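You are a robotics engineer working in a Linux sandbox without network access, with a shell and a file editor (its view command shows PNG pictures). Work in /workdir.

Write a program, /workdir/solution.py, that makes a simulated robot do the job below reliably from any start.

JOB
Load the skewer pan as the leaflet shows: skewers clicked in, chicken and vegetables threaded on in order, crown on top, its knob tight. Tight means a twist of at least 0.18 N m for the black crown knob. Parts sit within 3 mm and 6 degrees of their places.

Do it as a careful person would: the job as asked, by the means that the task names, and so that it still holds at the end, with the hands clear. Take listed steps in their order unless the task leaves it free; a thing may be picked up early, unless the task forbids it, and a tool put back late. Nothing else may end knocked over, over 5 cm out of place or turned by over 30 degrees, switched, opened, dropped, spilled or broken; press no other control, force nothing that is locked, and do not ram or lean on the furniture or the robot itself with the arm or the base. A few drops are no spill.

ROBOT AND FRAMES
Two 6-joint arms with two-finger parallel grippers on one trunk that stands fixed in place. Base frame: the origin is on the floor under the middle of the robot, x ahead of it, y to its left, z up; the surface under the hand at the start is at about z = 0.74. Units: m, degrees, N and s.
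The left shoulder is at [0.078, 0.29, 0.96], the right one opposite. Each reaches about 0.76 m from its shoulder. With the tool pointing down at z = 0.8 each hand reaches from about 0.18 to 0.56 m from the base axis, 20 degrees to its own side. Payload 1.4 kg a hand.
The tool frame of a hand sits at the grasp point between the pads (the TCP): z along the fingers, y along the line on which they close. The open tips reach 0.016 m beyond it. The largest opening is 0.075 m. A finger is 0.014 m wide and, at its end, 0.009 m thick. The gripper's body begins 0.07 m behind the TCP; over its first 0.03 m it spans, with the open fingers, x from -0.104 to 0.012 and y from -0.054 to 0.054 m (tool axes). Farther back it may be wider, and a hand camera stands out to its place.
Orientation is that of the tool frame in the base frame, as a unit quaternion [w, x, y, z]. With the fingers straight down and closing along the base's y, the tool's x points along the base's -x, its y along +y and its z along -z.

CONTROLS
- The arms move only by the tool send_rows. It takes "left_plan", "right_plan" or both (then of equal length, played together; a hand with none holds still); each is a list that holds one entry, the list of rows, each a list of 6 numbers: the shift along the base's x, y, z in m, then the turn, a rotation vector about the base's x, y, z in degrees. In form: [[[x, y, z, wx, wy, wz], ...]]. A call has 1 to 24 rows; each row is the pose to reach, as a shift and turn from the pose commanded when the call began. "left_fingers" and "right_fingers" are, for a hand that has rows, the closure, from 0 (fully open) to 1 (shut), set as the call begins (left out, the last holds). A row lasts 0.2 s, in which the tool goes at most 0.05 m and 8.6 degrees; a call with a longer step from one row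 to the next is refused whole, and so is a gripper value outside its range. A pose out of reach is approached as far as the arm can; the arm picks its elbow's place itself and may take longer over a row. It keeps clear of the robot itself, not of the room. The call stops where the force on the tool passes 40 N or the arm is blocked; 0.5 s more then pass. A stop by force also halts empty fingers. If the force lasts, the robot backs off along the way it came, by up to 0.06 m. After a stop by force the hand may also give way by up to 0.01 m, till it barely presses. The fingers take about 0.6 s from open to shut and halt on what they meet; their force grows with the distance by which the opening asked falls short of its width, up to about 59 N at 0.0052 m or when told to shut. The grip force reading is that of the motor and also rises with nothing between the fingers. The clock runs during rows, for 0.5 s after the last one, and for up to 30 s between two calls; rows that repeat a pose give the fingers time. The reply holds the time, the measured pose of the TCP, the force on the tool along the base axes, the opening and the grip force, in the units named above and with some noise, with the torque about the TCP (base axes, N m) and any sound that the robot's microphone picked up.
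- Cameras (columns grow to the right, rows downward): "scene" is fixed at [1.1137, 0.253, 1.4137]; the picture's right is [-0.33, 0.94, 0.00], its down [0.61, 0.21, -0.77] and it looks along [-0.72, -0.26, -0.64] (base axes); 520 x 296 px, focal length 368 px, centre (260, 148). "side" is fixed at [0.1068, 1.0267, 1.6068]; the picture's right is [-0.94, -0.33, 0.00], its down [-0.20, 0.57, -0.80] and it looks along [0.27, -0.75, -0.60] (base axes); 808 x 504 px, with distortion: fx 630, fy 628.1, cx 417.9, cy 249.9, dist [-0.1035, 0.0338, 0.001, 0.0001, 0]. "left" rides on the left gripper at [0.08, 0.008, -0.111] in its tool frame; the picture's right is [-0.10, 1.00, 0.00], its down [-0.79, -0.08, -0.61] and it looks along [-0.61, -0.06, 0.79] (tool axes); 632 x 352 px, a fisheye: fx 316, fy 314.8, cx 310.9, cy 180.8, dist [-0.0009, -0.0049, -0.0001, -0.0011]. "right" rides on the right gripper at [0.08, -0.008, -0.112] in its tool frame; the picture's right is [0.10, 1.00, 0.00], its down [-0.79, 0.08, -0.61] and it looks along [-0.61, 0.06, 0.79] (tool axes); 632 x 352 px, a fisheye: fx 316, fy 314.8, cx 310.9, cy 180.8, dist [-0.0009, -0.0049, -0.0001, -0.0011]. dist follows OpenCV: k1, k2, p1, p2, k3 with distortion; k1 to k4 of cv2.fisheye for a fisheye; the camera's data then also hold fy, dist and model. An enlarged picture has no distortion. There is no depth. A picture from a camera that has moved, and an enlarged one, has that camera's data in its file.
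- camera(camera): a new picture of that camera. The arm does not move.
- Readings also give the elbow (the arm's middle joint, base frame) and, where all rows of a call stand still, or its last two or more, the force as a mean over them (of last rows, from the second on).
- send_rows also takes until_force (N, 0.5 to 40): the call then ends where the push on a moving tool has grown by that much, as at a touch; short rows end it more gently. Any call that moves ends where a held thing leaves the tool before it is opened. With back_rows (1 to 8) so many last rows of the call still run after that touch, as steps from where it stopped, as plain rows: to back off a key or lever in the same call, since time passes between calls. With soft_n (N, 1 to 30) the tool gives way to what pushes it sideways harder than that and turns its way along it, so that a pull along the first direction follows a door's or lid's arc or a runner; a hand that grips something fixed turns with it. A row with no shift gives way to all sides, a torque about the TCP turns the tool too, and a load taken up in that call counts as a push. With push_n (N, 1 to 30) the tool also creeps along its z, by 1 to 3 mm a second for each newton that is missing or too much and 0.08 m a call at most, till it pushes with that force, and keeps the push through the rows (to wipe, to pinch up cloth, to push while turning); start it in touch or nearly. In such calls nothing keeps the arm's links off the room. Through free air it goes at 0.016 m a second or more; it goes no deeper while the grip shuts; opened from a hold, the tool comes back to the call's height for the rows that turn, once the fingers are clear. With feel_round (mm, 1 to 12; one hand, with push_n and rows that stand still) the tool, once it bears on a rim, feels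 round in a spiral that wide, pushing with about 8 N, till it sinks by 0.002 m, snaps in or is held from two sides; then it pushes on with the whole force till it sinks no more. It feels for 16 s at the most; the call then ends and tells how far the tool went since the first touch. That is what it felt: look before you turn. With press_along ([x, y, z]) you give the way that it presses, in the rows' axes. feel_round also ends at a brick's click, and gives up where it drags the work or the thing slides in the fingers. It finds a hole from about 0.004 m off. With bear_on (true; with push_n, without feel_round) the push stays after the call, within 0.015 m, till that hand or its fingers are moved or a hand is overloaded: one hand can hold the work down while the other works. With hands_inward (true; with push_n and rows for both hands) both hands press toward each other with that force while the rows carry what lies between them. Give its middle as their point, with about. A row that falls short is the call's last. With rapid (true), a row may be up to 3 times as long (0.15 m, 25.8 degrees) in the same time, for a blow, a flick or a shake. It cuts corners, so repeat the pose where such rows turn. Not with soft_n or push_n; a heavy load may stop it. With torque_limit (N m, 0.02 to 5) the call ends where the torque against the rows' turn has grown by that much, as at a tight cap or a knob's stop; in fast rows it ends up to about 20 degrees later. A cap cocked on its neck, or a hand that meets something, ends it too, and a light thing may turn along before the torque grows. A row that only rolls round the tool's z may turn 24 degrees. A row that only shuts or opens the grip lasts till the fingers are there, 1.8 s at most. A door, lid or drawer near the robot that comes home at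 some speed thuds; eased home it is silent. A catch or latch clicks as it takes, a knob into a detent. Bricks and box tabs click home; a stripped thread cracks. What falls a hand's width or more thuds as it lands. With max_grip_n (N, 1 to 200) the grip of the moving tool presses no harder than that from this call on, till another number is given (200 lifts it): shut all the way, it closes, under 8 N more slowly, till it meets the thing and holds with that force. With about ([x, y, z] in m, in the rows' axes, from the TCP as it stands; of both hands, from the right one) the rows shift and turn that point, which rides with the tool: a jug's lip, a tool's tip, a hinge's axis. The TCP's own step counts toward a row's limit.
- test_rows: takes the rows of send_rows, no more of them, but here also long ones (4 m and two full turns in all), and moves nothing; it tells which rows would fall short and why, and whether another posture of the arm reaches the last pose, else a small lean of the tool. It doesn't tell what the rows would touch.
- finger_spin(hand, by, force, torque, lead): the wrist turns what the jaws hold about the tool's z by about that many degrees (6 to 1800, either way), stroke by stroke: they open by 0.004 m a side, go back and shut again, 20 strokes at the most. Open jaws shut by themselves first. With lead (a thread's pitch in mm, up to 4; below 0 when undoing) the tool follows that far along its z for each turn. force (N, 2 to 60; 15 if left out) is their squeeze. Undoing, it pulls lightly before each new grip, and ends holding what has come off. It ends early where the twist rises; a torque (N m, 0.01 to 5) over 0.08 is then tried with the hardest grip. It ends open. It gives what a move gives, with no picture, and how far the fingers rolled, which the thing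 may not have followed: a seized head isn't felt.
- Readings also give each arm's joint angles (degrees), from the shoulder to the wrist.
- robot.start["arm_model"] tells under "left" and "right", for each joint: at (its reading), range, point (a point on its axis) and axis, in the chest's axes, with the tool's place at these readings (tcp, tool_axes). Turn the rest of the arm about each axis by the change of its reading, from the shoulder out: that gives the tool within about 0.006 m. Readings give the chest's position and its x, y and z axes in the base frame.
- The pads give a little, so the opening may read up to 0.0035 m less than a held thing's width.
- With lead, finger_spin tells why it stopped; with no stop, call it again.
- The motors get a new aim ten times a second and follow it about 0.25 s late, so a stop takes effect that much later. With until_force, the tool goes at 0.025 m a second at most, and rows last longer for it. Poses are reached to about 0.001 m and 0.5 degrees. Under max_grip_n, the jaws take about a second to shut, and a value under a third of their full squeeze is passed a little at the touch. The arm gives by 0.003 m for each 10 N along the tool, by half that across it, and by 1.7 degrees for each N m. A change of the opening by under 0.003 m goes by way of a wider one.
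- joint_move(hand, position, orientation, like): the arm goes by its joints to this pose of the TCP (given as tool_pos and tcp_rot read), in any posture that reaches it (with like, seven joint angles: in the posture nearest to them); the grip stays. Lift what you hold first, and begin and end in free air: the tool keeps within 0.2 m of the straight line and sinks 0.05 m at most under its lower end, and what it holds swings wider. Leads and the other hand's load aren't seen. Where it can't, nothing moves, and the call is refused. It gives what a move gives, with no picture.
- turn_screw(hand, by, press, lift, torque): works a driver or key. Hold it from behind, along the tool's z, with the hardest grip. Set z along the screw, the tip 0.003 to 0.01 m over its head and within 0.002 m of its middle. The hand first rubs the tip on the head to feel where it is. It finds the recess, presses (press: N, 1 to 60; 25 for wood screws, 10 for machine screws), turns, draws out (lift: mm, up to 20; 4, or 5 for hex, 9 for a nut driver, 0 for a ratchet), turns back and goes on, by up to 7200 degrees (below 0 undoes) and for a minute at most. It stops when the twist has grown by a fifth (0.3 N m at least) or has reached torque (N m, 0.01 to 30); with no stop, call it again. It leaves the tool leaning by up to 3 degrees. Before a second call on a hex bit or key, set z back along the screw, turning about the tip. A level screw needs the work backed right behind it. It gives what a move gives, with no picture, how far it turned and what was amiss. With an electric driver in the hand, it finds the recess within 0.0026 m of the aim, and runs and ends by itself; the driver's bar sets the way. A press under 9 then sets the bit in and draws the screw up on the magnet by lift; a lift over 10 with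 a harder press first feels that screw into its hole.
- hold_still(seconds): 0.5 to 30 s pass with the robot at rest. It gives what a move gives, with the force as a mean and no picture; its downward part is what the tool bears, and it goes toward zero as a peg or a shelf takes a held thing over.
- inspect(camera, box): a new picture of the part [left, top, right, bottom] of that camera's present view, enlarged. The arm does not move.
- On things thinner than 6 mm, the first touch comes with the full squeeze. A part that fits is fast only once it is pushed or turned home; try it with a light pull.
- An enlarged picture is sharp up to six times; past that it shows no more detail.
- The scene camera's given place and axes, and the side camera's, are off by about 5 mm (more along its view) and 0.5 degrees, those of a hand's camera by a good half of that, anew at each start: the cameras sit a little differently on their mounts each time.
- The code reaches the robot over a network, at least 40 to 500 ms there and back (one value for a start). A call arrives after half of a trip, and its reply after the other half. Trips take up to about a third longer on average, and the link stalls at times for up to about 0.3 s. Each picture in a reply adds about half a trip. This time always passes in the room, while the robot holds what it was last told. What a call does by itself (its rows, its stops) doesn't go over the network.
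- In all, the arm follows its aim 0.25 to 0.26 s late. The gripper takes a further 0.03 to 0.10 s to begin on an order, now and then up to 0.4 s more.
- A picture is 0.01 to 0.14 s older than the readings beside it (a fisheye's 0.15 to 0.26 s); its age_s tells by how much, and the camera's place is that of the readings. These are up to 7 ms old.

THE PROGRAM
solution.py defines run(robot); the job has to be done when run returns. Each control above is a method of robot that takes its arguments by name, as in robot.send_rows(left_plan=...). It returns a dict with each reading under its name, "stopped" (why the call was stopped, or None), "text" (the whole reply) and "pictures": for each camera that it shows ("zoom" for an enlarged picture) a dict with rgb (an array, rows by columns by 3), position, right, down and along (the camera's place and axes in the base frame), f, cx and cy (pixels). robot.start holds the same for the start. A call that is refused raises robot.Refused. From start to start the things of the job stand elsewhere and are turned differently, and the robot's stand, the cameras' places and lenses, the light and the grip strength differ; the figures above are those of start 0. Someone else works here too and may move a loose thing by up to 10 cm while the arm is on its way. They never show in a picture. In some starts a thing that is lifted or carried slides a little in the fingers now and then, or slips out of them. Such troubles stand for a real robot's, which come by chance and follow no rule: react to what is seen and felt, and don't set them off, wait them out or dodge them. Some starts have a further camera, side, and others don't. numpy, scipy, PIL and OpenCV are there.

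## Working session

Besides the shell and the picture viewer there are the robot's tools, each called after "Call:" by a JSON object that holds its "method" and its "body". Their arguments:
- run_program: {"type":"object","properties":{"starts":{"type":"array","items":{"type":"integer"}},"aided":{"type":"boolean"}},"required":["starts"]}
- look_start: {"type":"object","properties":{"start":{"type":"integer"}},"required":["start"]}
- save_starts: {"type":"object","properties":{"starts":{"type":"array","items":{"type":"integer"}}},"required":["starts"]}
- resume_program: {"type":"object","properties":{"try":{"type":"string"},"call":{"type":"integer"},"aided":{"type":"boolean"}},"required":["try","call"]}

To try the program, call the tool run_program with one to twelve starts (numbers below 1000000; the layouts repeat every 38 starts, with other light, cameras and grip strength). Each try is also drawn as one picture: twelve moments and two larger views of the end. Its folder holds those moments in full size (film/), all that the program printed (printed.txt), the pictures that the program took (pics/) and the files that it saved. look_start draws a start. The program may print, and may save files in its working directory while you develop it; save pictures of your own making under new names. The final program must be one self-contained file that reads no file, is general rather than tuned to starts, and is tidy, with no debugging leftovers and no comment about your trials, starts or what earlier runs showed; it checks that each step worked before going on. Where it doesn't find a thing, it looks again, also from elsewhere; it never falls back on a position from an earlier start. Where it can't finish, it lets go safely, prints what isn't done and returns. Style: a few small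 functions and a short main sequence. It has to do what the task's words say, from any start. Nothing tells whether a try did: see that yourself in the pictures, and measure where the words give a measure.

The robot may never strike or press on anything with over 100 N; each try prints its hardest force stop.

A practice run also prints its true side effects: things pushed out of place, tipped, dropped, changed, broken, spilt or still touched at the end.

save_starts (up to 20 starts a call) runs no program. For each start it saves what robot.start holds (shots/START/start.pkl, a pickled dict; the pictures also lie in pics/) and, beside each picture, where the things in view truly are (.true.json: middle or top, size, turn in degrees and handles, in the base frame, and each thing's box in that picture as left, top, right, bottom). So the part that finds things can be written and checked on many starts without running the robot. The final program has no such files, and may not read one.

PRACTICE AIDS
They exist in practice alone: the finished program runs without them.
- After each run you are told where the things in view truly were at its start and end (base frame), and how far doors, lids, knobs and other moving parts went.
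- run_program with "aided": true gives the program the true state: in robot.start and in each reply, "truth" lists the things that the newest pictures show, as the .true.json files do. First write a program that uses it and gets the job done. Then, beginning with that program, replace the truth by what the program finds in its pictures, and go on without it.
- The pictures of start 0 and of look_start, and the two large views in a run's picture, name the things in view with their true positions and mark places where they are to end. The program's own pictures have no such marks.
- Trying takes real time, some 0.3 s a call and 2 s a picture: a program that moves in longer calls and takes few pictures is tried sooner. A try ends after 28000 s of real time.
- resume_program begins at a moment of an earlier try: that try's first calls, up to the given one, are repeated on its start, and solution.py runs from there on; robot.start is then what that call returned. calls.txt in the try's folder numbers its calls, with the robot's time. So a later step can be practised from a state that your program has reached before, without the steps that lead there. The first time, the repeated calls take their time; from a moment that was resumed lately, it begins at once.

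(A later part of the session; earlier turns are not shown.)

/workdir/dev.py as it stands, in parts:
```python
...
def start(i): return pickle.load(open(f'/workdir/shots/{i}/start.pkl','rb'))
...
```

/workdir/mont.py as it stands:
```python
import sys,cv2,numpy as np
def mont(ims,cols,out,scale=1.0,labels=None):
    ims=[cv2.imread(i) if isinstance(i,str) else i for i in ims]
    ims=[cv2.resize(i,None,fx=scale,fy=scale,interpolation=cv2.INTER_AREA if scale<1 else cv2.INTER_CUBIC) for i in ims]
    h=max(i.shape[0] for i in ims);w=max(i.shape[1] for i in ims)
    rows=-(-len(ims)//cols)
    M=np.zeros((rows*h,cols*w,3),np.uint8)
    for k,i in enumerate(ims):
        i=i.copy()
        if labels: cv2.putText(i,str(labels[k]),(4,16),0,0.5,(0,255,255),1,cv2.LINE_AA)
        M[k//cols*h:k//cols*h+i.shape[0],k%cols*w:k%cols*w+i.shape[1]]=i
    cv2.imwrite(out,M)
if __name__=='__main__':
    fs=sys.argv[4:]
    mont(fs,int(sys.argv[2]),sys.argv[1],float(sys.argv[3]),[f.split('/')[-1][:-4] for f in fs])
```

```bash
cd /workdir && cat src/a_base.py src/b_view.py
```

```text
"""Loads the skewer pan: skewers, four layers of food, crown and knob."""
import cv2
import numpy as np
from scipy.spatial.transform import Rotation

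UP = np.array([0.0, 0.0, 1.0])
FLAT = np.array([1.0, 1.0, 0.0])
TABLE = 0.74


class Trouble(Exception):
    """A step did not work."""


# ---------------------------------------------------------------- geometry

def turn(vector):
    """Rotation matrix of a rotation vector in radians."""
    return cv2.Rodrigues(np.asarray(vector, float))[0]


def turn_of(matrix):
    """Rotation vector in radians of a rotation matrix."""
    return Rotation.from_matrix(matrix).as_rotvec()


def spin(degrees):
    """Rotation about the vertical."""
    return turn(UP * np.radians(degrees))


def length(vector):
    return np.linalg.norm(vector, axis=-1)


def unit(vector):
    return vector / (length(vector)[..., None] + 1e-12)


def bearing(vector):
    return np.degrees(np.arctan2(vector[1], vector[0]))


def towards(degrees):
    """Level unit vectors at these bearings."""
    angle = np.radians(degrees)
    return np.stack([np.cos(angle), np.sin(angle), 0 * angle], -1)


def at_height(point, height):
    return point * FLAT + height * UP


def attitude(heading, lean):
    """Tool axes with the fingers down, leaning towards the heading; the camera is behind them."""
    return spin(heading) @ turn([0, np.radians(180 - lean), 0])


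def slopes_of(function, x, step=1e-5):
    """A function's value and its numerical Jacobian, the parameters along the last axis."""
    value = function(x)
    return value, np.stack([(function(x + step * way) - value) / step for way in np.eye(len(x))], -1)


# ---------------------------------------------------------------- pictures

def sample(image, pixels):
    """Interpolated image values; zero outside."""
    flat = pixels.reshape(-1, 2).astype(np.float32)
    padded = np.resize(flat, (-(-len(flat) // 1024), 1024, 2))
    values = cv2.remap(image, padded, None, cv2.INTER_LINEAR)
    return values.reshape(-1, *image.shape[2:])[:len(flat)].reshape(*pixels.shape[:-1], *image.shape[2:])


class View:
    """A hand camera's picture. Its axes are the columns right, down and along."""

    def __init__(self, picture, pos, axes):
        self.rgb, self.pos, self.axes = np.asarray(picture["rgb"]), pos, axes
        self.f = np.array([picture["f"], picture.get("fy", picture["f"])])
        self.centre = np.array([picture["cx"], picture["cy"]]) - 0.5
        self.fisheye = [*picture["dist"][::-1], 1] if picture.get("model") == "fisheye" else None
        self.clear = np.pad(np.ones(np.array(self.rgb.shape[:2]) - 6, np.float32), 3)
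        self.gradients = {}

    def project(self, local):
        if self.fisheye is None:
            return local[..., :2] / np.maximum(local[..., 2:], 1e-3) * self.f + self.centre
        angle = np.arctan2(length(local[..., :2]), local[..., 2])[..., None]
        return unit(local[..., :2]) * angle * np.polyval(self.fisheye, angle ** 2) * self.f + self.centre

    def pixels(self, points):
        return self.project((points - self.pos) @ self.axes)

    def point(self, pixels, height):
        """Where the pixels' rays meet a level plane."""
        flat = (np.asarray(pixels, float) - self.centre) / self.f
        off = length(flat)[..., None] + 1e-9
        depth = 1 + 0 * off if self.fisheye is None else off / np.tan(off / np.polyval(self.fisheye, off ** 2))
        rays = unit(np.concatenate([flat, depth], -1)) @ self.axes.T
        return self.pos + rays * (height - self.pos[2]) / np.minimum(rays[..., 2:], -1e-3)

    def hide(self, corners):
        """Leave out the part of the picture that a convex body covers."""
        share = np.linspace(0, 1, 6)[:, None, None, None]
        pixels = self.pixels(corners * share + corners[:, None] * (1 - share)).reshape(-1, 2)
        cv2.fillConvexPoly(self.clear, cv2.convexHull(np.clip(pixels, -9999, 9999).astype(np.int32)), 0)

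    def outline(self, edges):
        """Pixels and normals of edge samples, each a point and a tangent."""
        pixels = self.pixels(edges[..., 0, :])
        way = self.pixels(edges[..., 0, :] + 1e-4 * edges[..., 1, :]) - pixels
        return pixels, unit(way[..., ::-1] * [1, -1])

    def contrast(self, pixels, normals, blur):
        """Between 0 and 1: how clearly the colour changes across each normal and not along the edge."""
        if blur not in self.gradients:
            soft = cv2.GaussianBlur(np.sqrt(self.rgb.astype(np.float32) * 128), (0, 0), blur)
            self.gradients[blur] = [cv2.Sobel(soft, -1, dx, 1 - dx) * np.float32(0.2 * np.hypot(blur, 1))
                                    for dx in (1, 0)]
        gx, gy = (sample(image, pixels) for image in self.gradients[blur])
        nx, ny = normals[..., :1].astype(np.float32), normals[..., 1:].astype(np.float32)
        across = np.maximum(length(gx * nx + gy * ny) - length(gy * nx - gx * ny), 0)
        return across / (across + 10) * sample(self.clear, pixels)

    def nearest_edges(self, pixels, normals, reach):
        """For each sample the distance along its normal to the best edge within reach, and a weight."""
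        offsets = np.linspace(-reach, reach, 25)
        found = self.contrast(pixels[:, None] + offsets[:, None] * normals[:, None], normals[:, None],
                              max(0.8, round(reach / 5)))
        middle = found[:, 1:-1]
        peaks = np.where((middle >= found[:, :-2]) & (middle > found[:, 2:]), middle, 0)
        rows, best = np.arange(len(pixels)), np.argmax(peaks * np.exp(-(offsets[1:-1] / reach) ** 2), 1)
        a, b, c = (found[rows, best + k] for k in range(3))
        offset = offsets[best + 1] + reach / 24 * np.clip((a - c) / np.minimum(a - 2 * b + c, -1e-6), -1, 1)
        return offset, np.clip(peaks[rows, best] / 0.3 - 0.3, 0, 1) * (sample(self.clear, pixels) > 0.5)


def fit(view, shape, place, mean, cov, search=True):
    """Kalman update of parameters by the edges of a shape.

    place(x) gives the shape's position and axes in the view's frame, shape(eye) its edge samples as seen from
    there. Returns the parameters, their covariance and the share of the visible outline that lies on edges.
    """
    def outline(x):
        pos, rot = place(x)
        edges = shape((view.pos - pos) @ rot)
        pixels, normals = view.outline(edges @ rot.T + [pos, 0 * pos])
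        return pixels, normals, slopes_of(lambda y: view.pixels(edges[:, 0] @ place(y)[1].T + place(y)[0]), x)[1]

    x, prior = mean, np.linalg.inv(cov)
    pixels, normals, slopes = outline(x)
    grain = max(0.6, 0.00025 * view.f[0] / length((place(x)[0] - view.pos)))
    if search:
        shift = slopes.mean(0)
        spread = shift @ cov @ shift.T + np.eye(2)
        far = min(3 * np.sqrt(spread.max()), 60 * grain)
        grid = np.mgrid[-far:far:2.5 * grain, -far:far:2.5 * grain].reshape(2, -1).T
        odds = np.sum(grid @ np.linalg.inv(spread) * grid, 1)
        score = view.contrast(pixels + grid[odds < 12, None], normals, round(2.5 * grain)).mean(1)
        best = grid[odds < 12][np.argmax(score * (1 - 0.015 * odds[odds < 12]))]
        x = x + cov @ shift.T @ np.linalg.solve(spread, best)
    for reach in np.array([12, 9, 6, 4, 3, 3]) * grain:
        pixels, normals, slopes = outline(x)
        offset, weight = view.nearest_edges(pixels, normals, reach)
        slopes, step = np.einsum("nk,nkp->np", normals, slopes), 0 * x
        for _ in range(5):
            trust = weight / (1 + (4 * (offset - slopes @ step) / reach) ** 2) / (2 * grain) ** 2
            known = prior + slopes.T * trust @ slopes
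            step = np.linalg.solve(known, slopes.T @ (trust * offset) + prior @ (mean - x))
        x = x + step
    seen = sample(view.clear, pixels).sum()
    support = np.sum(weight * (np.abs(offset - slopes @ step) < 1.3 * grain)) / max(seen, 0.4 * len(pixels))
    return x, np.linalg.inv(known), support


def ring(centre, radius, count, first=0.0, last=360.0):
    """Edge samples of a level arc."""
    out = towards(first + (last - first) * (np.arange(count) + 0.5) / count)
    return np.stack([centre + radius * out, np.cross(UP, out)], 1)


def line(first, last, count):
    first, last = np.array(first, float), np.array(last, float)
    share = (np.arange(count)[:, None] + 0.5) / count
    return np.stack([first + share * (last - first), 0 * share + unit(last - first)], 1)


def flanks(eye, axis, profile, count):
    """Edge samples of both sides of an upright rod or cone; profile is two pairs of radius and height."""
    side = unit(np.cross(UP, axis - eye))
    return np.vstack([line(*[axis + way * r * side + z * UP for r, z in profile], count) for way in (-1, 1)])
```

```bash
cd /workdir && cat src/c_arm.py
```

```text
# ---------------------------------------------------------------- arms

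JOINTS = [0, 1, 3, 4, 5, 6]
FRICTION = np.array([0.38, 1.35, 1.05, 1.2, 1.0, 0.8])
BACKLASH = np.array([0.18, 0.08, 0.05, 0.12, 0.17, 0.2])
STIFFNESS = np.radians([80, 80, 80, 10, 10, 10])
OPENING = 0.075


def finger(side, gap):
    """Corners of a finger in the tool frame, with a small margin."""
    corners = np.array([[0.005, -0.001, 0.021], [-0.005, -0.001, 0.021], [0.005, 0.006, 0.021],
                        [0.012, -0.001, -0.07], [0.012, 0.03, -0.055], [-0.06, -0.001, -0.06],
                        [-0.06, 0.02, -0.06], [0.012, 0.03, -0.07]])
    return (corners + [0, gap / 2, 0]) * [1, side, 1]


def eased(path):
    """The path without its first point, with a long last step drawn out."""
    shares = [0.6, 0.9] if np.abs(path[-1] - path[-2]).max() > 2.5 else []
    return path[1:-1] + [path[-2] + share * (path[-1] - path[-2]) for share in shares] + path[-1:]


class Arm:
    """One arm, with what has been learnt about how its true pose differs from its readings.

    state: joint offsets (6), shift of the base (3), shift and turn of the camera on its mount (6), and the
    pan's x, y and turn, which is the landmark for all of these.
    """

    def __init__(self, robot, side):
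        self.robot, self.side = robot, side
        model, chest = robot.start["arm_model"][side], np.array(robot.start["chest position"])
        self.axes, self.points = unit(np.array(model["axis"])[JOINTS]), np.array(model["point"])[JOINTS] + chest
        self.zero, self.limits = np.array(model["at"])[JOINTS], np.array(model["range"])[JOINTS].T
        self.zero_tool = np.array(model["tcp"]) + chest, Rotation.from_matrix(np.array(model["tool_axes"]).T).as_matrix()
        self.limits[0, 2] = 28
        self.base = self.points[0] * FLAT
        self.note(robot.start)
        self.aim, self.way, self.skew, self.closure = self.q.copy(), np.zeros(6), np.zeros(6), 0.0
        self.friction, self.doubt = FRICTION.copy(), np.ones(6)
        picture = robot.start["pictures"][side]
        pos, rot, _ = self.forward(self.q)
        axes = Rotation.from_matrix(np.column_stack([picture[key] for key in ("right", "down", "along")]))
        self.mount = (np.array(picture["position"]) - pos) @ rot, rot.T @ axes.as_matrix()
        self.state = np.zeros(18)
        self.middle = self.solve(self.base * [1, 0.7, 0] + [0.32, 0, 0.92], attitude(0, 0))
        slopes = np.eye(18)
        slopes[6:9, :6] = -self.forward(self.middle)[2][:3] * np.pi / 180
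        spread = [0.7, 1.2, 1.8, 2.5, 1.8, 2.5] + [0.004] * 3 + [0.002] * 3 + [0.006] * 3 + [0.1, 0.1, 60]
        self.cov = slopes * np.square(spread) @ slopes.T

    def note(self, reply):
        self.reply = reply
        self.q = np.array(reply[self.side + "_joint angles"])[JOINTS]
        self.gap = reply[self.side + "_finger_gap"]

    def forward(self, q):
        """Tool position, tool axes and Jacobian at joint angles q, as the readings have them."""
        rot, shift, axes, points = np.eye(3), np.zeros(3), [], []
        for axis, point, angle in zip(self.axes, self.points, np.radians(q - self.zero)):
            axes.append(rot @ axis)
            points.append(rot @ point + shift)
            step = turn(axis * angle)
            shift, rot = shift + rot @ (point - step @ point), rot @ step
        pos = rot @ self.zero_tool[0] + shift
        return pos, rot @ self.zero_tool[1], np.hstack([np.cross(axes, pos - points), axes]).T

    def links(self):
        """Best guess of the true joint angles."""
        return self.q - BACKLASH * self.way + self.state[:6] + self.skew

    def pose(self):
        pos, rot, _ = self.forward(self.links())
        return pos + self.state[6:9], rot

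    def camera(self, state, q):
        pos, rot, _ = self.forward(q + state[:6])
        return pos + state[6:9] + rot @ (self.mount[0] + state[9:12]), rot @ turn(state[12:15]) @ self.mount[1]

    def solve(self, pos, rot, q=None, margin=4.0):
        """True joint angles for a pose, or None if it is out of reach."""
        q, offset = self.links() if q is None else q, self.state[:6]
        for _ in range(30):
            at, axes, jacobian = self.forward(q)
            error = np.r_[pos - self.state[6:9] - at, turn_of(rot @ axes.T)]
            if np.abs(error).max() < 5e-5:
                return q
            step = np.degrees(np.linalg.solve(jacobian.T @ jacobian + 1e-6 * np.eye(6), jacobian.T @ error))
            q = np.clip(q + step * min(1, 25 / np.abs(step).max()), *(self.limits + offset + [[margin], [-margin]]))
        return None

    def send(self, aims, **options):
        """Play joint aims as rows, split up as the limits of a row and a call require."""
        rows, aims = [self.aim], list(aims)
        while aims:
            (p0, r0, _), (p1, r1, _) = self.forward(rows[-1]), self.forward(aims[0])
            if length(p1 - p0) > 0.049 or np.degrees(length(turn_of(r1 @ r0.T))) > 8.4:
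                aims.insert(0, (rows[-1] + aims[0]) / 2)
            else:
                rows.append(aims.pop(0))
        for first in range(1, len(rows), 24):
            pos, rot, _ = self.forward(self.aim)
            poses = [self.forward(q) for q in rows[first:first + 24]]
            options[self.side + "_plan"] = [[[*(p - pos), *np.degrees(turn_of(r @ rot.T))] for p, r, _ in poses]]
            options[self.side + "_fingers"] = float(self.closure)
            self.note(self.robot.send_rows(**options))
            self.aim = rows[first:first + 24][-1]
            if self.reply["stopped"]:
                self.resume()
                raise Trouble("the %s arm was stopped: %s" % (self.side, self.reply["stopped"]))

    def resume(self):
        """Take up control again after a move that the robot has steered or ended by itself."""
        self.aim, self.doubt = self.q.copy(), np.full(6, 30.0)

    def lead(self, q):
        """How far each motor's aim must be ahead of its reading to keep it moving; more under a load."""
        load = 1 + np.array([0, 2.2, 0, 0, 0, 0]) * (length((self.forward(q)[0] - self.base) * FLAT) - 0.45)
        return self.friction * load * self.way

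    def follow(self, path, push=0.0, free=True, **options):
        """Pass through true joint angles, pushing down with a force; a free move teaches the friction."""
        aims, at, aim, run = [], self.links(), self.aim, np.zeros(6)
        for q in path:
            moves = ((q - at) * self.way > 0.02) | (np.abs(q - at) > 0.12)
            way = np.where(moves, np.sign(q - at), self.way)
            run = run * (way == self.way) + np.abs(q - at) * moves
            self.way, at = way, np.where(moves, q, at)
            wanted = at - self.state[:6] - self.skew + BACKLASH * way + self.lead(q)
            aim = np.where(moves | (not free), wanted, aim)
            aims.append(aim - push * self.forward(q)[2][2] / STIFFNESS)
        before = self.q
        self.send(aims + aims[-1:], **options)
        if free:
            moved = (run > 0.5) & (np.abs(self.q - before) > 0.3) | (self.doubt > 5) & (run > 3)
            miss = (self.aim - self.q - self.lead(self.q)) * moved
            gain = self.doubt / (self.doubt + 2)
            self.aim = self.aim - gain * miss
            self.friction += 0.12 * np.clip(miss * (1 - gain), -0.4, 0.4) * self.way
            self.doubt = self.doubt * (1 - gain * moved) + 0.06

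    def swing(self, *stations):
        """Go through joint angles by the joints, slowing down at the end."""
        path = [self.links()]
        for q in stations:
            count = int(np.abs(q - path[-1]).max() / 6.5) + 1
            path += list(np.linspace(path[-1], q, count + 1)[1:])
        self.skew = np.zeros(6)
        self.follow(eased(path))

    def straight(self, pos, rot, step=0.035, start=None):
        """Joint angles along a straight line."""
        q = self.links() if start is None else start
        p0, r0, _ = self.forward(q)
        p0, swing, path = p0 + self.state[6:9], turn_of(rot @ r0.T), []
        count = int(max(length(pos - p0) / step, np.degrees(length(swing)) / 6.5)) + 1
        for share in np.arange(1, count + 1) / count:
            q = self.solve(p0 + (pos - p0) * share, turn(swing * share) @ r0, q, margin=2.0)
            if q is None:
                raise Trouble("the %s arm does not reach %s" % (self.side, np.round(pos, 2)))
            path.append(q)
        return path

    def go(self, pos, rot, step=0.035, **options):
        self.follow(eased([self.links()] + self.straight(pos, rot, step)), **options)

    def grip(self, opening, **options):
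        self.closure = np.clip(1 - opening / OPENING, 0, 1)
        self.send([self.aim], **options)

    def view(self, picture):
        view = View(picture, *self.camera(self.state, self.links() - self.state[:6]))
        pos, rot = self.pose()
        body = np.array([[x, y, z] for x in (-0.06, 0.014) for y in (-0.055, 0.055) for z in (-0.064, -0.1)])
        for corners in finger(1, self.gap), finger(-1, self.gap), body:
            view.hide(corners @ rot.T + pos)
        return view

    def look(self, point=None, radius=0.03):
        """A new picture; given a point, an enlarged one of what lies within radius of it."""
        if point is None:
            return self.view(self.robot.camera(camera=self.side)["pictures"][self.side])
        whole = self.view(self.robot.start["pictures"][self.side])
        size = np.array(whole.rgb.shape[1::-1])
        half = np.clip(radius * whole.f[0] / length(point - whole.pos), 50, size[1] / 2)
        middle = np.clip(whole.pixels(point), half, size - half)
        box = [int(value) for value in (*(middle - half), *(middle + half))]
        return self.view(self.robot.inspect(camera=self.side, box=box)["pictures"]["zoom"])
```

```bash
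cd /workdir && cat src/d_shapes.py src/e_find.py src/dbg.py exp.py dev.py mk.sh
```

```text
# ---------------------------------------------------------------- shapes of the parts

ORIGIN = np.zeros(3)
RIM, SOCKET_TOP, SHOULDER, STUD_TOP = 0.022, 0.032, 0.138, 0.166
SOCKETS = 0.062 * towards(np.array([-30.0, 90.0, 210.0]))
SPIGOT, COLLAR, SHAFT, CONE = 0.019, 0.003, 0.125, 0.012
SKEWER_TIP = SOCKET_TOP + COLLAR + SHAFT
BLOCK_TOP = 0.029
BLOCK_HOLES = np.array([[0, -0.045, 0], [0, 0, 0], [0, 0.045, 0]])


def shifted(edges, by):
    return edges + [by, ORIGIN]


def skewer_shape(eye, low=0.0, high=SHAFT):
    """A skewer, from the underside of its collar."""
    top = COLLAR + SHAFT
    parts = [flanks(eye, ORIGIN, [(0.003, COLLAR + low + 0.008), (0.003, COLLAR + min(high, SHAFT - CONE))], 10)]
    if low == 0:
        parts.append(ring(UP * COLLAR, 0.011, 20))
    if high == SHAFT:
        parts.append(flanks(eye, ORIGIN, [(0.003, top - CONE), (0.0005, top)], 4))
    return np.vstack(parts)


def pan_shape(eye, stacks):
    """The pan with its handle along x; stacks tells for each socket how many pieces it holds, -1 if no skewer."""
    parts = [ring(UP * RIM, 0.1, 60, 15, 345), ring(UP * SHOULDER, 0.006, 10), ring(UP * STUD_TOP, 0.002, 6),
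             flanks(eye, ORIGIN, [(0.006, 0.03), (0.006, SHOULDER)], 10),
             flanks(eye, ORIGIN, [(0.003, SHOULDER + 0.005), (0.003, STUD_TOP - 0.003)], 5)]
    for socket, count in zip(SOCKETS + UP * SOCKET_TOP, stacks):
        if count < 0:
            parts += [ring(socket, 0.01, 24), ring(socket, 0.0045, 8)]
        else:
            parts.append(shifted(skewer_shape(eye - socket, low=0.022 * count), socket))
    return np.vstack(parts)


def block_shape(eye, holes):
    corners = np.array([[0.025, 0.065, 0], [-0.025, 0.065, 0], [-0.025, -0.065, 0], [0.025, -0.065, 0]]) + UP * BLOCK_TOP
    parts = [line(corners[k - 1], corners[k], 8 + 8 * (1 - k % 2)) for k in range(4)]
    return np.vstack(parts + [shifted(skewer_shape(eye - foot), foot) for foot in BLOCK_HOLES[holes] + UP * BLOCK_TOP])


# ---------------------------------------------------------------- finding things

def sight_pan(arm, view, stacks):
    """Correct the arm's calibration and the pan's place by a view; tells whether the pan was seen where expected."""
    q = arm.links() - arm.state[:6] - arm.skew

    def place(x):
        pos, axes = arm.camera(x[:18], q + x[18:])
        rot = view.axes @ axes.T
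        return view.pos + rot @ (np.r_[x[15:17], TABLE] - pos), rot @ spin(x[17])

    cov = np.eye(24) * 0.1 ** 2
    cov[:18, :18] = arm.cov
    x, cov, support = fit(view, lambda eye: pan_shape(eye, stacks), place, np.r_[arm.state, np.zeros(6)], cov)
    trace("pan", view, lambda eye: pan_shape(eye, stacks), *place(x), support)
    if support > 0.4:
        arm.state, arm.skew, arm.cov = x[:18], x[18:], cov[:18, :18]
        view.pos, view.axes = arm.camera(arm.state, q + x[18:])
    return support > 0.4


def locate(view, shape, pos, rot, spread, search=True):
    """Position, axes and support of a shape near a guess; spread gives the doubt in m and in degrees."""
    def place(x):
        return pos + x[:3], turn(np.radians(x[3:])) @ rot

    x, _, support = fit(view, shape, place, np.zeros(6), np.diag(np.square(spread)), search)
    trace("locate", view, shape, *place(x), support)
    return (*place(x), support)


def viewpoint(arm, point, heading, lean, height, down=14):
    """Joint angles from which the camera sees the point that many degrees above the middle of its picture."""
    for more in range(0, 40, 5):
        rot = attitude(heading, lean + more)
        lens = rot @ arm.mount[0]
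        back = (height + lens[2] - point[2]) * np.tan(np.radians(lean + more + 37.6 - down))
        pos = at_height(point - back * towards(heading) - lens, height)
        q = arm.solve(pos, rot, arm.middle)
        if q is not None and length((pos - arm.base) * FLAT) > 0.17:
            return q
    return None

# ---- dev only
import pickle,os
np.set_printoptions(suppress=True,linewidth=220,precision=1,floatmode='fixed')
_N=[0]
def overlay(view,shape,pos,rot,im=None,col=(0,255,0)):
    sc=2 if view.fisheye is not None else 1
    if im is None:
        im=cv2.resize(view.rgb[:,:,::-1],None,fx=sc,fy=sc,interpolation=cv2.INTER_CUBIC)
        m=cv2.resize(view.clear,None,fx=sc,fy=sc,interpolation=cv2.INTER_NEAREST)<.5;im[m]=(im[m]*[1,.75,.75]).astype(np.uint8)
    px=view.pixels(shape((view.pos-pos)@rot)[:,0]@rot.T+pos)
    for u,v in np.clip((px+.5)*sc-.5,-99,1999): cv2.circle(im,(int(u*16),int(v*16)),18,col,-1,cv2.LINE_AA,4)
    return im
def trace(tag,view,shape,pos,rot,support):
    _N[0]+=1;im=overlay(view,shape,pos,rot);cv2.putText(im,'%d %s %.2f'%(_N[0],tag,support),(5,25),0,.8,(0,255,255),2)
    cv2.imwrite(OUT+'t%03d_%s.jpg'%(_N[0],tag),im,[cv2.IMWRITE_JPEG_QUALITY,85])
    print('  [%d]'%_N[0],tag,'%.2f'%support,pos*1000,np.degrees(turn_of(rot)))
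OUT=''
def show(A,tag='',p=None,R=None):
    r=A.reply;h=A.side;a,b=A.pose()
    print(tag,'t',r['clock'],*(['err',(a-p)*1000] if p is not None else ['p',a*1000]),*([np.degrees(turn_of(b@R.T))] if R is not None else []),'F',r[h+'_wrist_force'],'gap',A.gap,sounds(r))
def sounds(r): return [l for l in r['text'].split('\n') if 'sound' in l.lower() or 'click' in l or 'thud' in l]
def things(r,name): return [t for t in r.get('truth',[]) if name in t['name']]
def pan_truth(r):
    pan=things(r,'pan')[0];y=np.radians(pan['yaw']);return np.array([*(np.array(pan['centre'][:2])-0.0335*np.array([np.cos(y),np.sin(y)])),0.74]),pan['yaw']
LOG=[]
class Spy:
    n=0
    def __init__(s,robot): s.r=robot;s.start=robot.start;s.Refused=robot.Refused;s.last=robot.start;Spy.me=s
    def __getattr__(s,k):
        f=getattr(s.r,k)
        def g(**kw):
            r=f(**kw);Spy.n+=1
            if r.get('truth'): s.last=r
            if sounds(r): print('   SOUND',Spy.n,sounds(r))
            return r
        return g
_look=Arm.look
def _look2(s,*a,**k):
    v=_look(s,*a,**k);v.n=Spy.n;LOG.append(dict(n=Spy.n,zoom=bool(a),side=s.side,pos=v.pos,axes=v.axes,tool=s.pose(),gap=s.gap,q=s.links(),state=s.state.copy(),cov=s.cov.copy(),truth=Spy.me.last.get('truth')))
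    pickle.dump(LOG,open(OUT+'views.pkl','wb'));return v
Arm.look=_look2
def calib(A,robot,stacks=(-1,-1,-1)):
    robot.camera(camera='scene');c,yaw=pan_truth(robot.last)
    A.state[15:]=[*c[:2],yaw];A.cov[15:,15:]=np.diag([.01,.01,3])**2
    rad=bearing(c-A.base)
    for h,l,z in ((0,10,1.0),(-45,0,.97),(-15,30,1.0),(45,0,.97),(15,20,1.08)):
        q=viewpoint(A,c+UP*.03,rad+h,l,z)
        if q is None: print('no view',h,l,z);continue
        A.swing(q);v=A.look();ok=sight_pan(A,v,stacks)
        A.look(c+UP*.06,.11)
    print(ok,A.state[:6],A.state[6:12]*1000,np.degrees(A.state[12:15]),(A.state[15:17]-pan_truth(robot.last)[0][:2])*1000,A.state[17]-yaw)
def raised(A,pos,rot,z):
    for more in range(0,45,3):
        q=A.solve(at_height(pos,z),rot@turn([0,-np.radians(more),0]),A.middle)
        if q is not None: return q
def held(A,shape,H,point,radius):
    p,r=A.pose();v=A.look(point,radius)
    f,fr,sup=locate(v,shape,p+r@H[0],r@H[1],[.002,.002,.002,2,2,.1])
    return v,((f-p)@r,r.T@fr)
def run(robot):
    print(os.getcwd(),os.path.exists('/workdir/NOTES.md'))
    robot=Spy(robot)
    A=Arm(robot,'right');L=Arm(robot,'left')
    L.swing(L.solve(np.array([.25,.45,1.0]),attitude(30,0)))
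    calib(A,robot);stacks=[-1,-1,-1]
    sk=things(robot.start,'skewer')[1:];a,b=[np.array(t['centre']) for t in sk[:2]]
    bp=at_height(b,TABLE);br=spin(bearing(a-b)-90)
    for h in (25,-20):
        A.swing(viewpoint(A,bp+UP*.04,bearing(bp-A.base)+h,0,.96,down=8))
        v=A.look(bp+UP*.04,.08);bp,br,sup=locate(v,lambda e:block_shape(e,[0,1,2]),bp,br,[.003,.003,.002,.3,.3,2])
    feet=BLOCK_HOLES@br.T+bp+UP*BLOCK_TOP
    shape=lambda e:skewer_shape(e,high=.04)
    for n in range(2):
        S=lambda:SOCKETS@spin(A.state[17]).T+np.r_[A.state[15:17],TABLE+SOCKET_TOP]
        k=np.argsort(-length((S()-A.base)*FLAT))[n];s=S()[k];foot=feet[n]
        lean=next(l for l in range(9,50,3) if A.solve(s+UP*.11,attitude(bearing(s-A.base),l),A.middle) is not None);print('lean',lean)
        R=attitude(bearing(a-b)-90,lean);g=foot+UP*(COLLAR+SHAFT-.06/np.cos(np.radians(lean)))
        A.grip(.03)
        A.swing(raised(A,*A.pose(),.98),A.solve(g+UP*.11,R));show(A,'above',g+UP*.11,R)
        A.go(g,R,step=.025);show(A,'at',g,R)
        v=A.look(foot+UP*.01,.03);f,_,_=locate(v,shape,foot,np.eye(3),[.003,.003,.002,.3,.3,.1]);g=g+(f-foot)*FLAT;foot=f
        A.go(g,R);show(A,'at',g,R)
        A.grip(0);p,r=A.pose();H=((foot-p)@r,r.T)
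        A.go(g+UP*.04,R,step=.01);show(A,'lift',g+UP*.04,R)
        R=attitude(bearing(s-A.base),lean)
        pos=lambda h:S()[k]+UP*h-R@H[0]
        A.swing(raised(A,*A.pose(),.995),raised(A,pos(.05),R,.995),A.solve(pos(.06),R));show(A,'over',pos(.06),R)
        for h in (.03,.024,.022):
            A.go(pos(h),R,step=.012);show(A,'hover',pos(h),R)
            v,H=held(A,shape,H,S()[k]+UP*.02,.045);sight_pan(A,v,stacks);show(A,'seen',pos(h),R)
            print('H',H[0]*1000,(R@H[1])[:,2]*57.3)
            tilt=np.cross((R@H[1])[:,2],UP);R=turn(tilt)@R
        for h in (.018,.012,.006,0):
            A.go(pos(h),R,step=.004,free=False);show(A,'down',pos(h),R)
        A.look(S()[k]+UP*.02,.045)
        for F in (4,8,12,16,20,25,30):
            A.follow(A.straight(pos(0),R)[-1:]*2,push=F,free=False);show(A,'push%d'%F,pos(0),R);print('    lag',A.aim-A.q,A.reply['right_torque'],'JF',A.forward(A.q)[2][2]*100)
            if sounds(A.reply): break
        A.follow([A.links()],free=False);show(A,'rest',pos(0),R)
        v,H2=held(A,shape,H,S()[k]+UP*.02,.045);print('H',H2[0]*1000)
        for F in (-4,-8):
            A.follow(A.straight(pos(0),R)[-1:]*2,push=F,free=False);show(A,'pull%d'%F,pos(0),R)
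        A.follow(A.straight(pos(0),R)[-1:],free=False);A.grip(.03);stacks[k]=0
        p,r=A.pose();A.go(p+UP*.04,R);A.swing(raised(A,*A.pose(),.98))
        robot.camera(camera='scene');print(things(robot.last,'steel'),pan_truth(robot.last),S()[k],A.friction)
import pickle,json,glob,sys,os,types
for f in sorted(glob.glob('/workdir/src/[a-z]_*.py'))+['/workdir/src/dbg.py']: exec(compile(open(f).read(),f,'exec'))
from mont import mont
OUT='/workdir/pics/'
np.set_printoptions(suppress=True,linewidth=200,precision=2,floatmode='fixed')
def truth(i):
    T={}
    for f in glob.glob(f'/workdir/shots/{i}/pics/*.true.json'):
        for t in json.load(open(f))['things']: T[(t['name'],tuple(t['centre']))]=t
    return list(T.values())
def start(i): return pickle.load(open(f'/workdir/shots/{i}/start.pkl','rb'))
def load(f):
    f=f.replace('.png','').replace('.json','')
    d=json.load(open(f+'.json'));d={k:np.array(v) if isinstance(v,list) else v for k,v in d.items()}
    d['rgb']=cv2.imread(f+'.png')[:,:,::-1].copy();return d
_M=pickle.load(open('/workdir/runs/012_start30/cal.pkl','rb'))[4:6]
def mkarm(side,i=0):
    st=start(i);st['arm_model'],st['chest position']=_M
    return Arm(types.SimpleNamespace(start=st),side)
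#!/bin/bash
cd /workdir; cat src/[a-z]_*.py src/dbg.py ${1:-exp.py} > solution.py; python -c "import ast;ast.parse(open('solution.py').read())"
```

```bash
cd /workdir && ls runs/016_start0 runs/016_start0/pics runs/016_start0/film && cat runs/016_start0/calls.txt | cut -c1-260 | tail -30; ls runs; ls shots/0/pics
```

```text
runs/016_start0:
calls.txt
film
film.png
pics
printed.txt
solution.py
t001_pan.jpg
t002_pan.jpg
t003_pan.jpg
t004_pan.jpg
t005_pan.jpg
t006_locate.jpg
t007_locate.jpg
t008_locate.jpg
t009_locate.jpg
t010_pan.jpg
t011_locate.jpg
t012_pan.jpg
t013_locate.jpg
t014_pan.jpg
views.pkl

runs/016_start0/film:
00_0s.png
01_4s.png
02_19s.png
03_25s.png
04_31s.png
05_38s.png
06_49s.png
07_58s.png
08_63s.png
09_69s.png
10_82s.png
11_82s.png

runs/016_start0/pics:
000_left.json
000_left.png
000_right.json
000_right.png
000_scene.json
000_scene.png
000_side.json
000_side.png
002_scene.json
002_scene.png
004_right.json
004_right.png
005_zoom.json
005_zoom.png
008_right.json
008_right.png
009_zoom.json
009_zoom.png
012_right.json
012_right.png
013_zoom.json
013_zoom.png
016_right.json
016_right.png
017_zoom.json
017_zoom.png
019_right.json
019_right.png
020_zoom.json
020_zoom.png
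023_zoom.json
023_zoom.png
026_zoom.json
026_zoom.png
031_zoom.json
031_zoom.png
039_zoom.json
039_zoom.png
042_zoom.json
042_zoom.png
044_zoom.json
044_zoom.png
050_zoom.json
050_zoom.png
17 30.6 s inspect
18 33.3 s send_rows
19 33.6 s inspect
20 37.5 s send_rows
21 37.9 s inspect
22 39.9 s send_rows
23 43.0 s send_rows
24 45.5 s send_rows
25 45.8 s inspect
26 48.6 s send_rows
27 49.9 s send_rows
28 51.9 s send_rows
29 57.5 s send_rows
30 59.3 s send_rows
31 59.7 s inspect
32 63.0 s send_rows
33 63.4 s inspect
34 65.1 s send_rows
35 65.5 s inspect
36 67.6 s send_rows
37 69.0 s send_rows
38 70.5 s send_rows
39 71.8 s send_rows
40 72.2 s inspect
41 73.8 s send_rows
42 75.3 s send_rows
43 76.7 s send_rows
44 78.2 s send_rows
45 79.7 s send_rows
46 81.7 s send_rows
003_start0
004_start0
005_start15
005_start16
005_start26
005_start32
006_start0
007_start0
008_start0
009_start11
010_start1
010_start30
010_start34
011_start1
012_start30
013_start0
014_start0
014_start21
014_start5
015_start0
015_start5
016_start0
000_left.json
000_left.png
000_left.true.json
000_right.json
000_right.png
000_right.true.json
000_scene.json
000_scene.png
000_scene.true.json
000_side.json
000_side.png
000_side.true.json
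```

View /workdir/runs/016_start0/film.png

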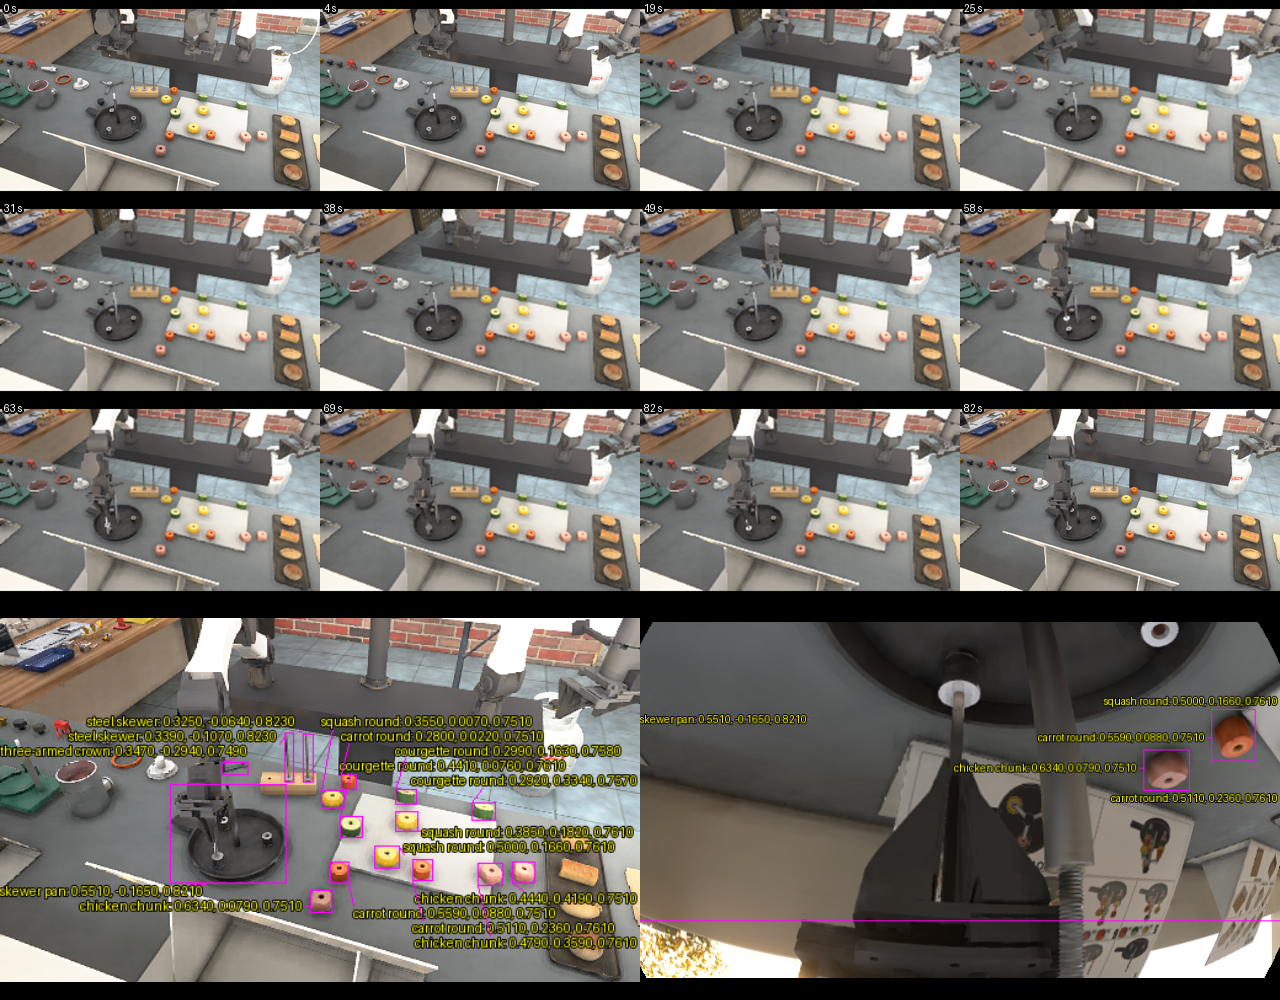

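```bash
cd /workdir && python mont.py pics/m.png 3 0.8 runs/016_start0/pics/005_zoom.png runs/016_start0/pics/013_zoom.png runs/016_start0/pics/023_zoom.png runs/016_start0/pics/031_zoom.png runs/016_start0/t014_pan.jpg runs/016_start0/pics/050_zoom.png
```

```text
(no output)
```

View /workdir/pics/m.png

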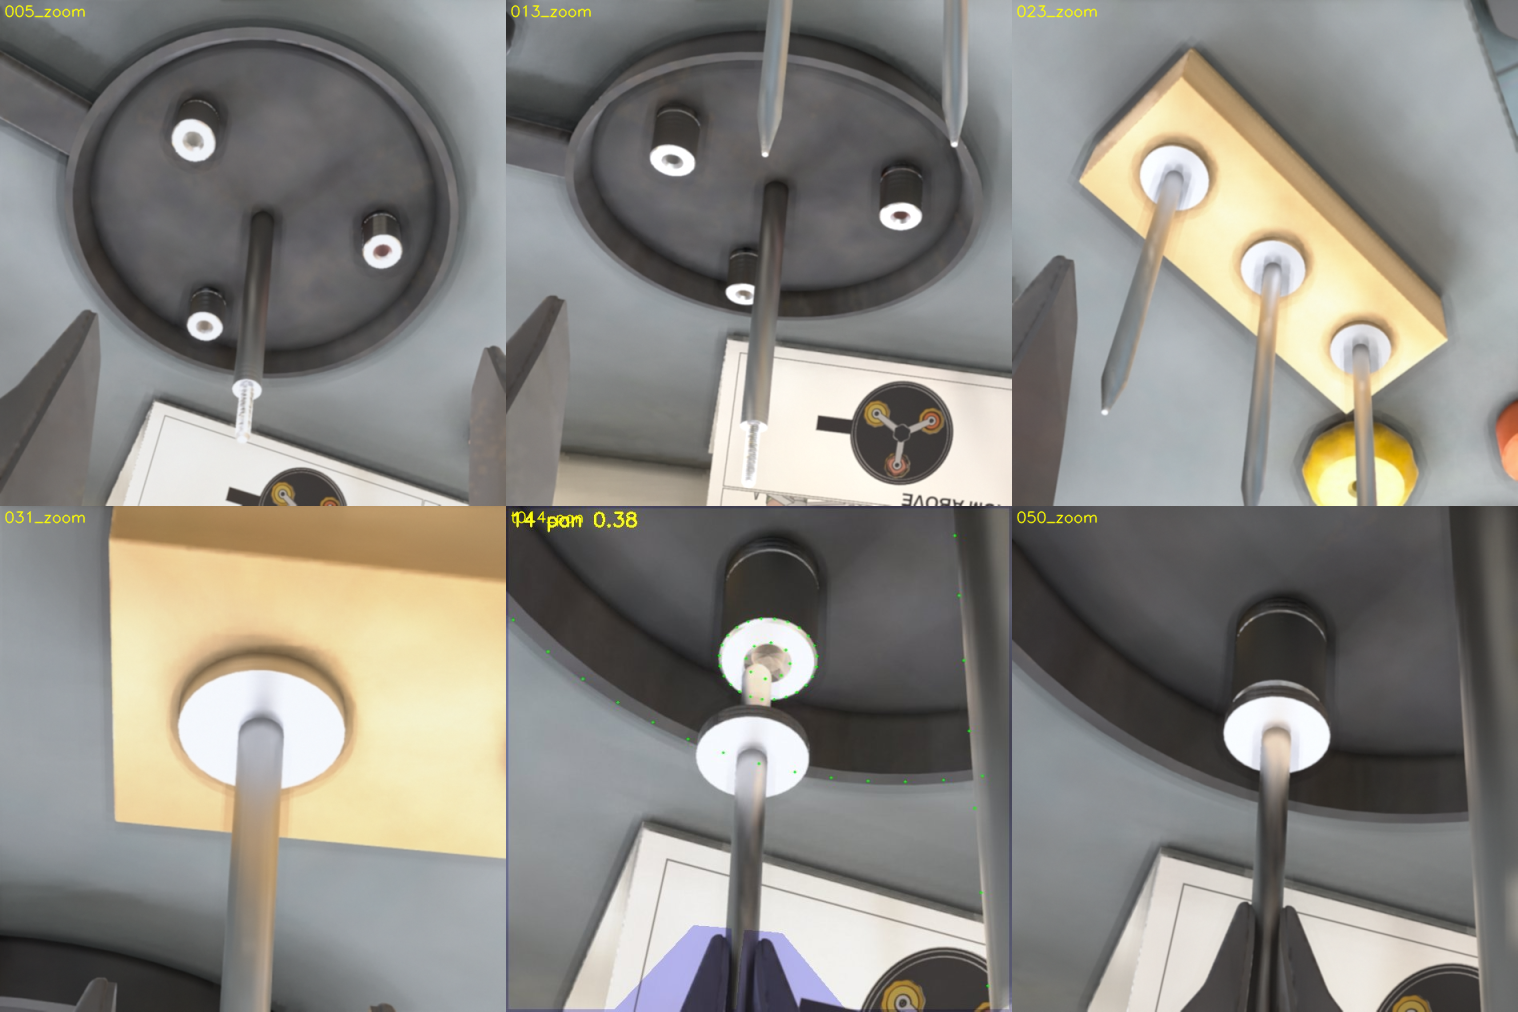

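```bash
cd /workdir && cat > solution.py <<'E'
import numpy as np
def run(robot):
    print(robot.start.keys())
    def sh(t,r): print(t,r['text'].replace('\n',' | ')[:700]);return r
    box=[250,20,390,160]
    robot.inspect(camera='right',box=box)
    for F in (6,12,18,25):
        r=sh('push%d'%F,robot.send_rows(right_plan=[[[0]*6]*10],push_n=F,press_along=[0,0,-1]))
        robot.inspect(camera='right',box=box)
    for k in range(4):
        r=sh('pull',robot.send_rows(right_plan=[[[0,0,.005,0,0,0],[0,0,.01,0,0,0],[0,0,.01,0,0,0],[0,0,.01,0,0,0]]]))
        robot.inspect(camera='right',box=box)
E
```

```text
(no output)
```

Call:
{"method": "resume_program", "body": {"try": "016_start0", "call": 40, "aided": true}}

```text
start 0: the program ran to its end; ended at 94 s after 17 calls; force stops 0; side effects: sk rod2 is still touched; picture: runs/017_start0/film.png
truly, at the start (base frame, m): skewer pan middle [0.551, -0.165, 0.821], turned -97.0 degrees; squash round middle [0.5, 0.166, 0.761], turned -84.0 degrees; chicken chunk middle [0.444, 0.419, 0.751], turned -33.0 degrees; courgette round middle [0.292, 0.334, 0.757], turned 111.0 degrees; carrot round middle [0.559, 0.088, 0.751], turned -105.0 degrees; courgette round middle [0.441, 0.076, 0.761], turned 95.0 degrees; chicken chunk middle [0.634, 0.079, 0.751], turned 67.0 degrees; courgette round middle [0.299, 0.163, 0.758], turned 1.0 degrees; squash round middle [0.385, 0.182, 0.761], turned -118.0 degrees; carrot round middle [0.511, 0.236, 0.761], turned -61.0 degrees; chicken chunk middle [0.479, 0.359, 0.761], turned -90.0 degrees; carrot round middle [0.28, 0.022, 0.751], turned 40.0 degrees; squash round middle [0.355, 0.007, 0.751], turned -80.0 degrees; three-armed crown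 middle [0.347, -0.294, 0.749], turned -76.0 degrees; steel skewer middle [0.325, -0.064, 0.823], turned -72.0 degrees; steel skewer middle [0.339, -0.107, 0.823], turned -72.0 degrees
truly, at the end (base frame, m): skewer pan middle [0.551, -0.165, 0.821], turned -97.0 degrees; squash round middle [0.5, 0.166, 0.761], turned -84.0 degrees; chicken chunk middle [0.444, 0.419, 0.751], turned -33.0 degrees; courgette round middle [0.292, 0.334, 0.757], turned 111.0 degrees; carrot round middle [0.559, 0.088, 0.751], turned -105.0 degrees; courgette round middle [0.441, 0.076, 0.761], turned 95.0 degrees; chicken chunk middle [0.634, 0.079, 0.751], turned 67.0 degrees; courgette round middle [0.299, 0.163, 0.758], turned 1.0 degrees; squash round middle [0.385, 0.182, 0.761], turned -118.0 degrees; carrot round middle [0.511, 0.236, 0.761], turned -61.0 degrees; chicken chunk middle [0.479, 0.359, 0.761], turned -90.0 degrees; carrot round middle [0.28, 0.022, 0.751], turned 40.0 degrees; squash round middle [0.355, 0.007, 0.751], turned -80.0 degrees; three-armed crown middle [0.347, -0.294, 0.749], turned -76.0 degrees; steel skewer middle [0.325, -0.064, 0.823], turned -72.0 degrees; steel skewer middle [0.339, -0.107, 0.823], turned -72.0 degrees
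 -8.0] | left_elbow: [0.0857, 0.3177, 1.2253] | right_tool_pos: [0.67, -0.1301, 0.8093] | right_tcp_rot: [0.362, -0.13, 0.921, 0.055] | right_wrist_force: [1.4, 0.0, 8.9] | right_mean force: [3.08, 1.11, 8.11] | right_torque: [-0.08, 0.07, -0.06] | right_finger_gap: 0.0043 | right_finger_force: 59.3 | right_joint angles: [15.4, 64.1, 0.0, 53.7, 19.4, 89.3, -0.3] | right_elbow: [
pull clock: 88.7 | left_tool_pos: [0.2454, 0.4502, 1.0025] | left_tcp_rot: [-0.001, -0.258, 0.966, -0.005] | left_wrist_force: [0.3, 0.0, -1.0] | left_mean force: [1.94, 0.8, -0.43] | left_torque: [0.01, -0.01, -0.02] | left_finger_gap: 0.0749 | left_finger_force: 0.0 | left_joint angles: [-37.9, 2.6, 0.0, 97.2, 80.5, 89.5, -8.0] | left_elbow: [0.0857, 0.3177, 1.2253] | right_tool_pos: [0.6722, -0.1287, 0.8115] | right_tcp_rot: [0.366, -0.129, 0.92, 0.054] | right_wrist_force: [-1.1, -0.4, 1.4] | right_mean force: [0.35, 0.08, 5.44] | right_torque: [0.03, 0.0, 0.03] | right_finger_gap: 0.0043 | right_finger_force: 58.8 | right_joint angles: [15.5, 63.9, 0.0, 53.6, 19.0, 89.4, -0.2] | right_elbow:
pull clock: 90.9 | left_tool_pos: [0.2454, 0.4502, 1.0025] | left_tcp_rot: [-0.001, -0.258, 0.966, -0.005] | left_wrist_force: [-0.2, -0.2, -0.6] | left_mean force: [0.22, 0.14, -0.23] | left_torque: [0.03, -0.02, -0.01] | left_finger_gap: 0.0749 | left_finger_force: 0.1 | left_joint angles: [-37.9, 2.6, 0.0, 97.2, 80.5, 89.5, -8.0] | left_elbow: [0.0857, 0.3177, 1.2253] | right_tool_pos: [0.6724, -0.1288, 0.8132] | right_tcp_rot: [0.366, -0.129, 0.92, 0.054] | right_wrist_force: [-3.1, -1.1, -2.0] | right_mean force: [-4.35, -1.26, -1.88] | right_torque: [0.04, -0.18, -0.01] | right_finger_gap: 0.0043 | right_finger_force: 59.1 | right_joint angles: [15.5, 63.8, 0.0, 53.6, 19.1, 89.4, -0.2] | ri
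pull clock: 93.0 | left_tool_pos: [0.2454, 0.4502, 1.0025] | left_tcp_rot: [-0.001, -0.258, 0.966, -0.005] | left_wrist_force: [-0.5, 0.2, 0.2] | left_mean force: [0.53, -0.17, -0.32] | left_torque: [0.02, 0.02, 0.01] | left_finger_gap: 0.0749 | left_finger_force: 0.0 | left_joint angles: [-37.9, 2.6, 0.0, 97.2, 80.5, 89.5, -8.0] | left_elbow: [0.0857, 0.3177, 1.2253] | right_tool_pos: [0.6721, -0.1287, 0.815] | right_tcp_rot: [0.366, -0.129, 0.92, 0.054] | right_wrist_force: [-4.9, -1.7, -4.7] | right_mean force: [-4.88, -1.35, -3.75] | right_torque: [0.04, -0.26, 0.05] | right_finger_gap: 0.0043 | right_finger_force: 59.2 | right_joint angles: [15.5, 63.8, 0.0, 53.1, 19.7, 89.4, -0.2] | right_e
```

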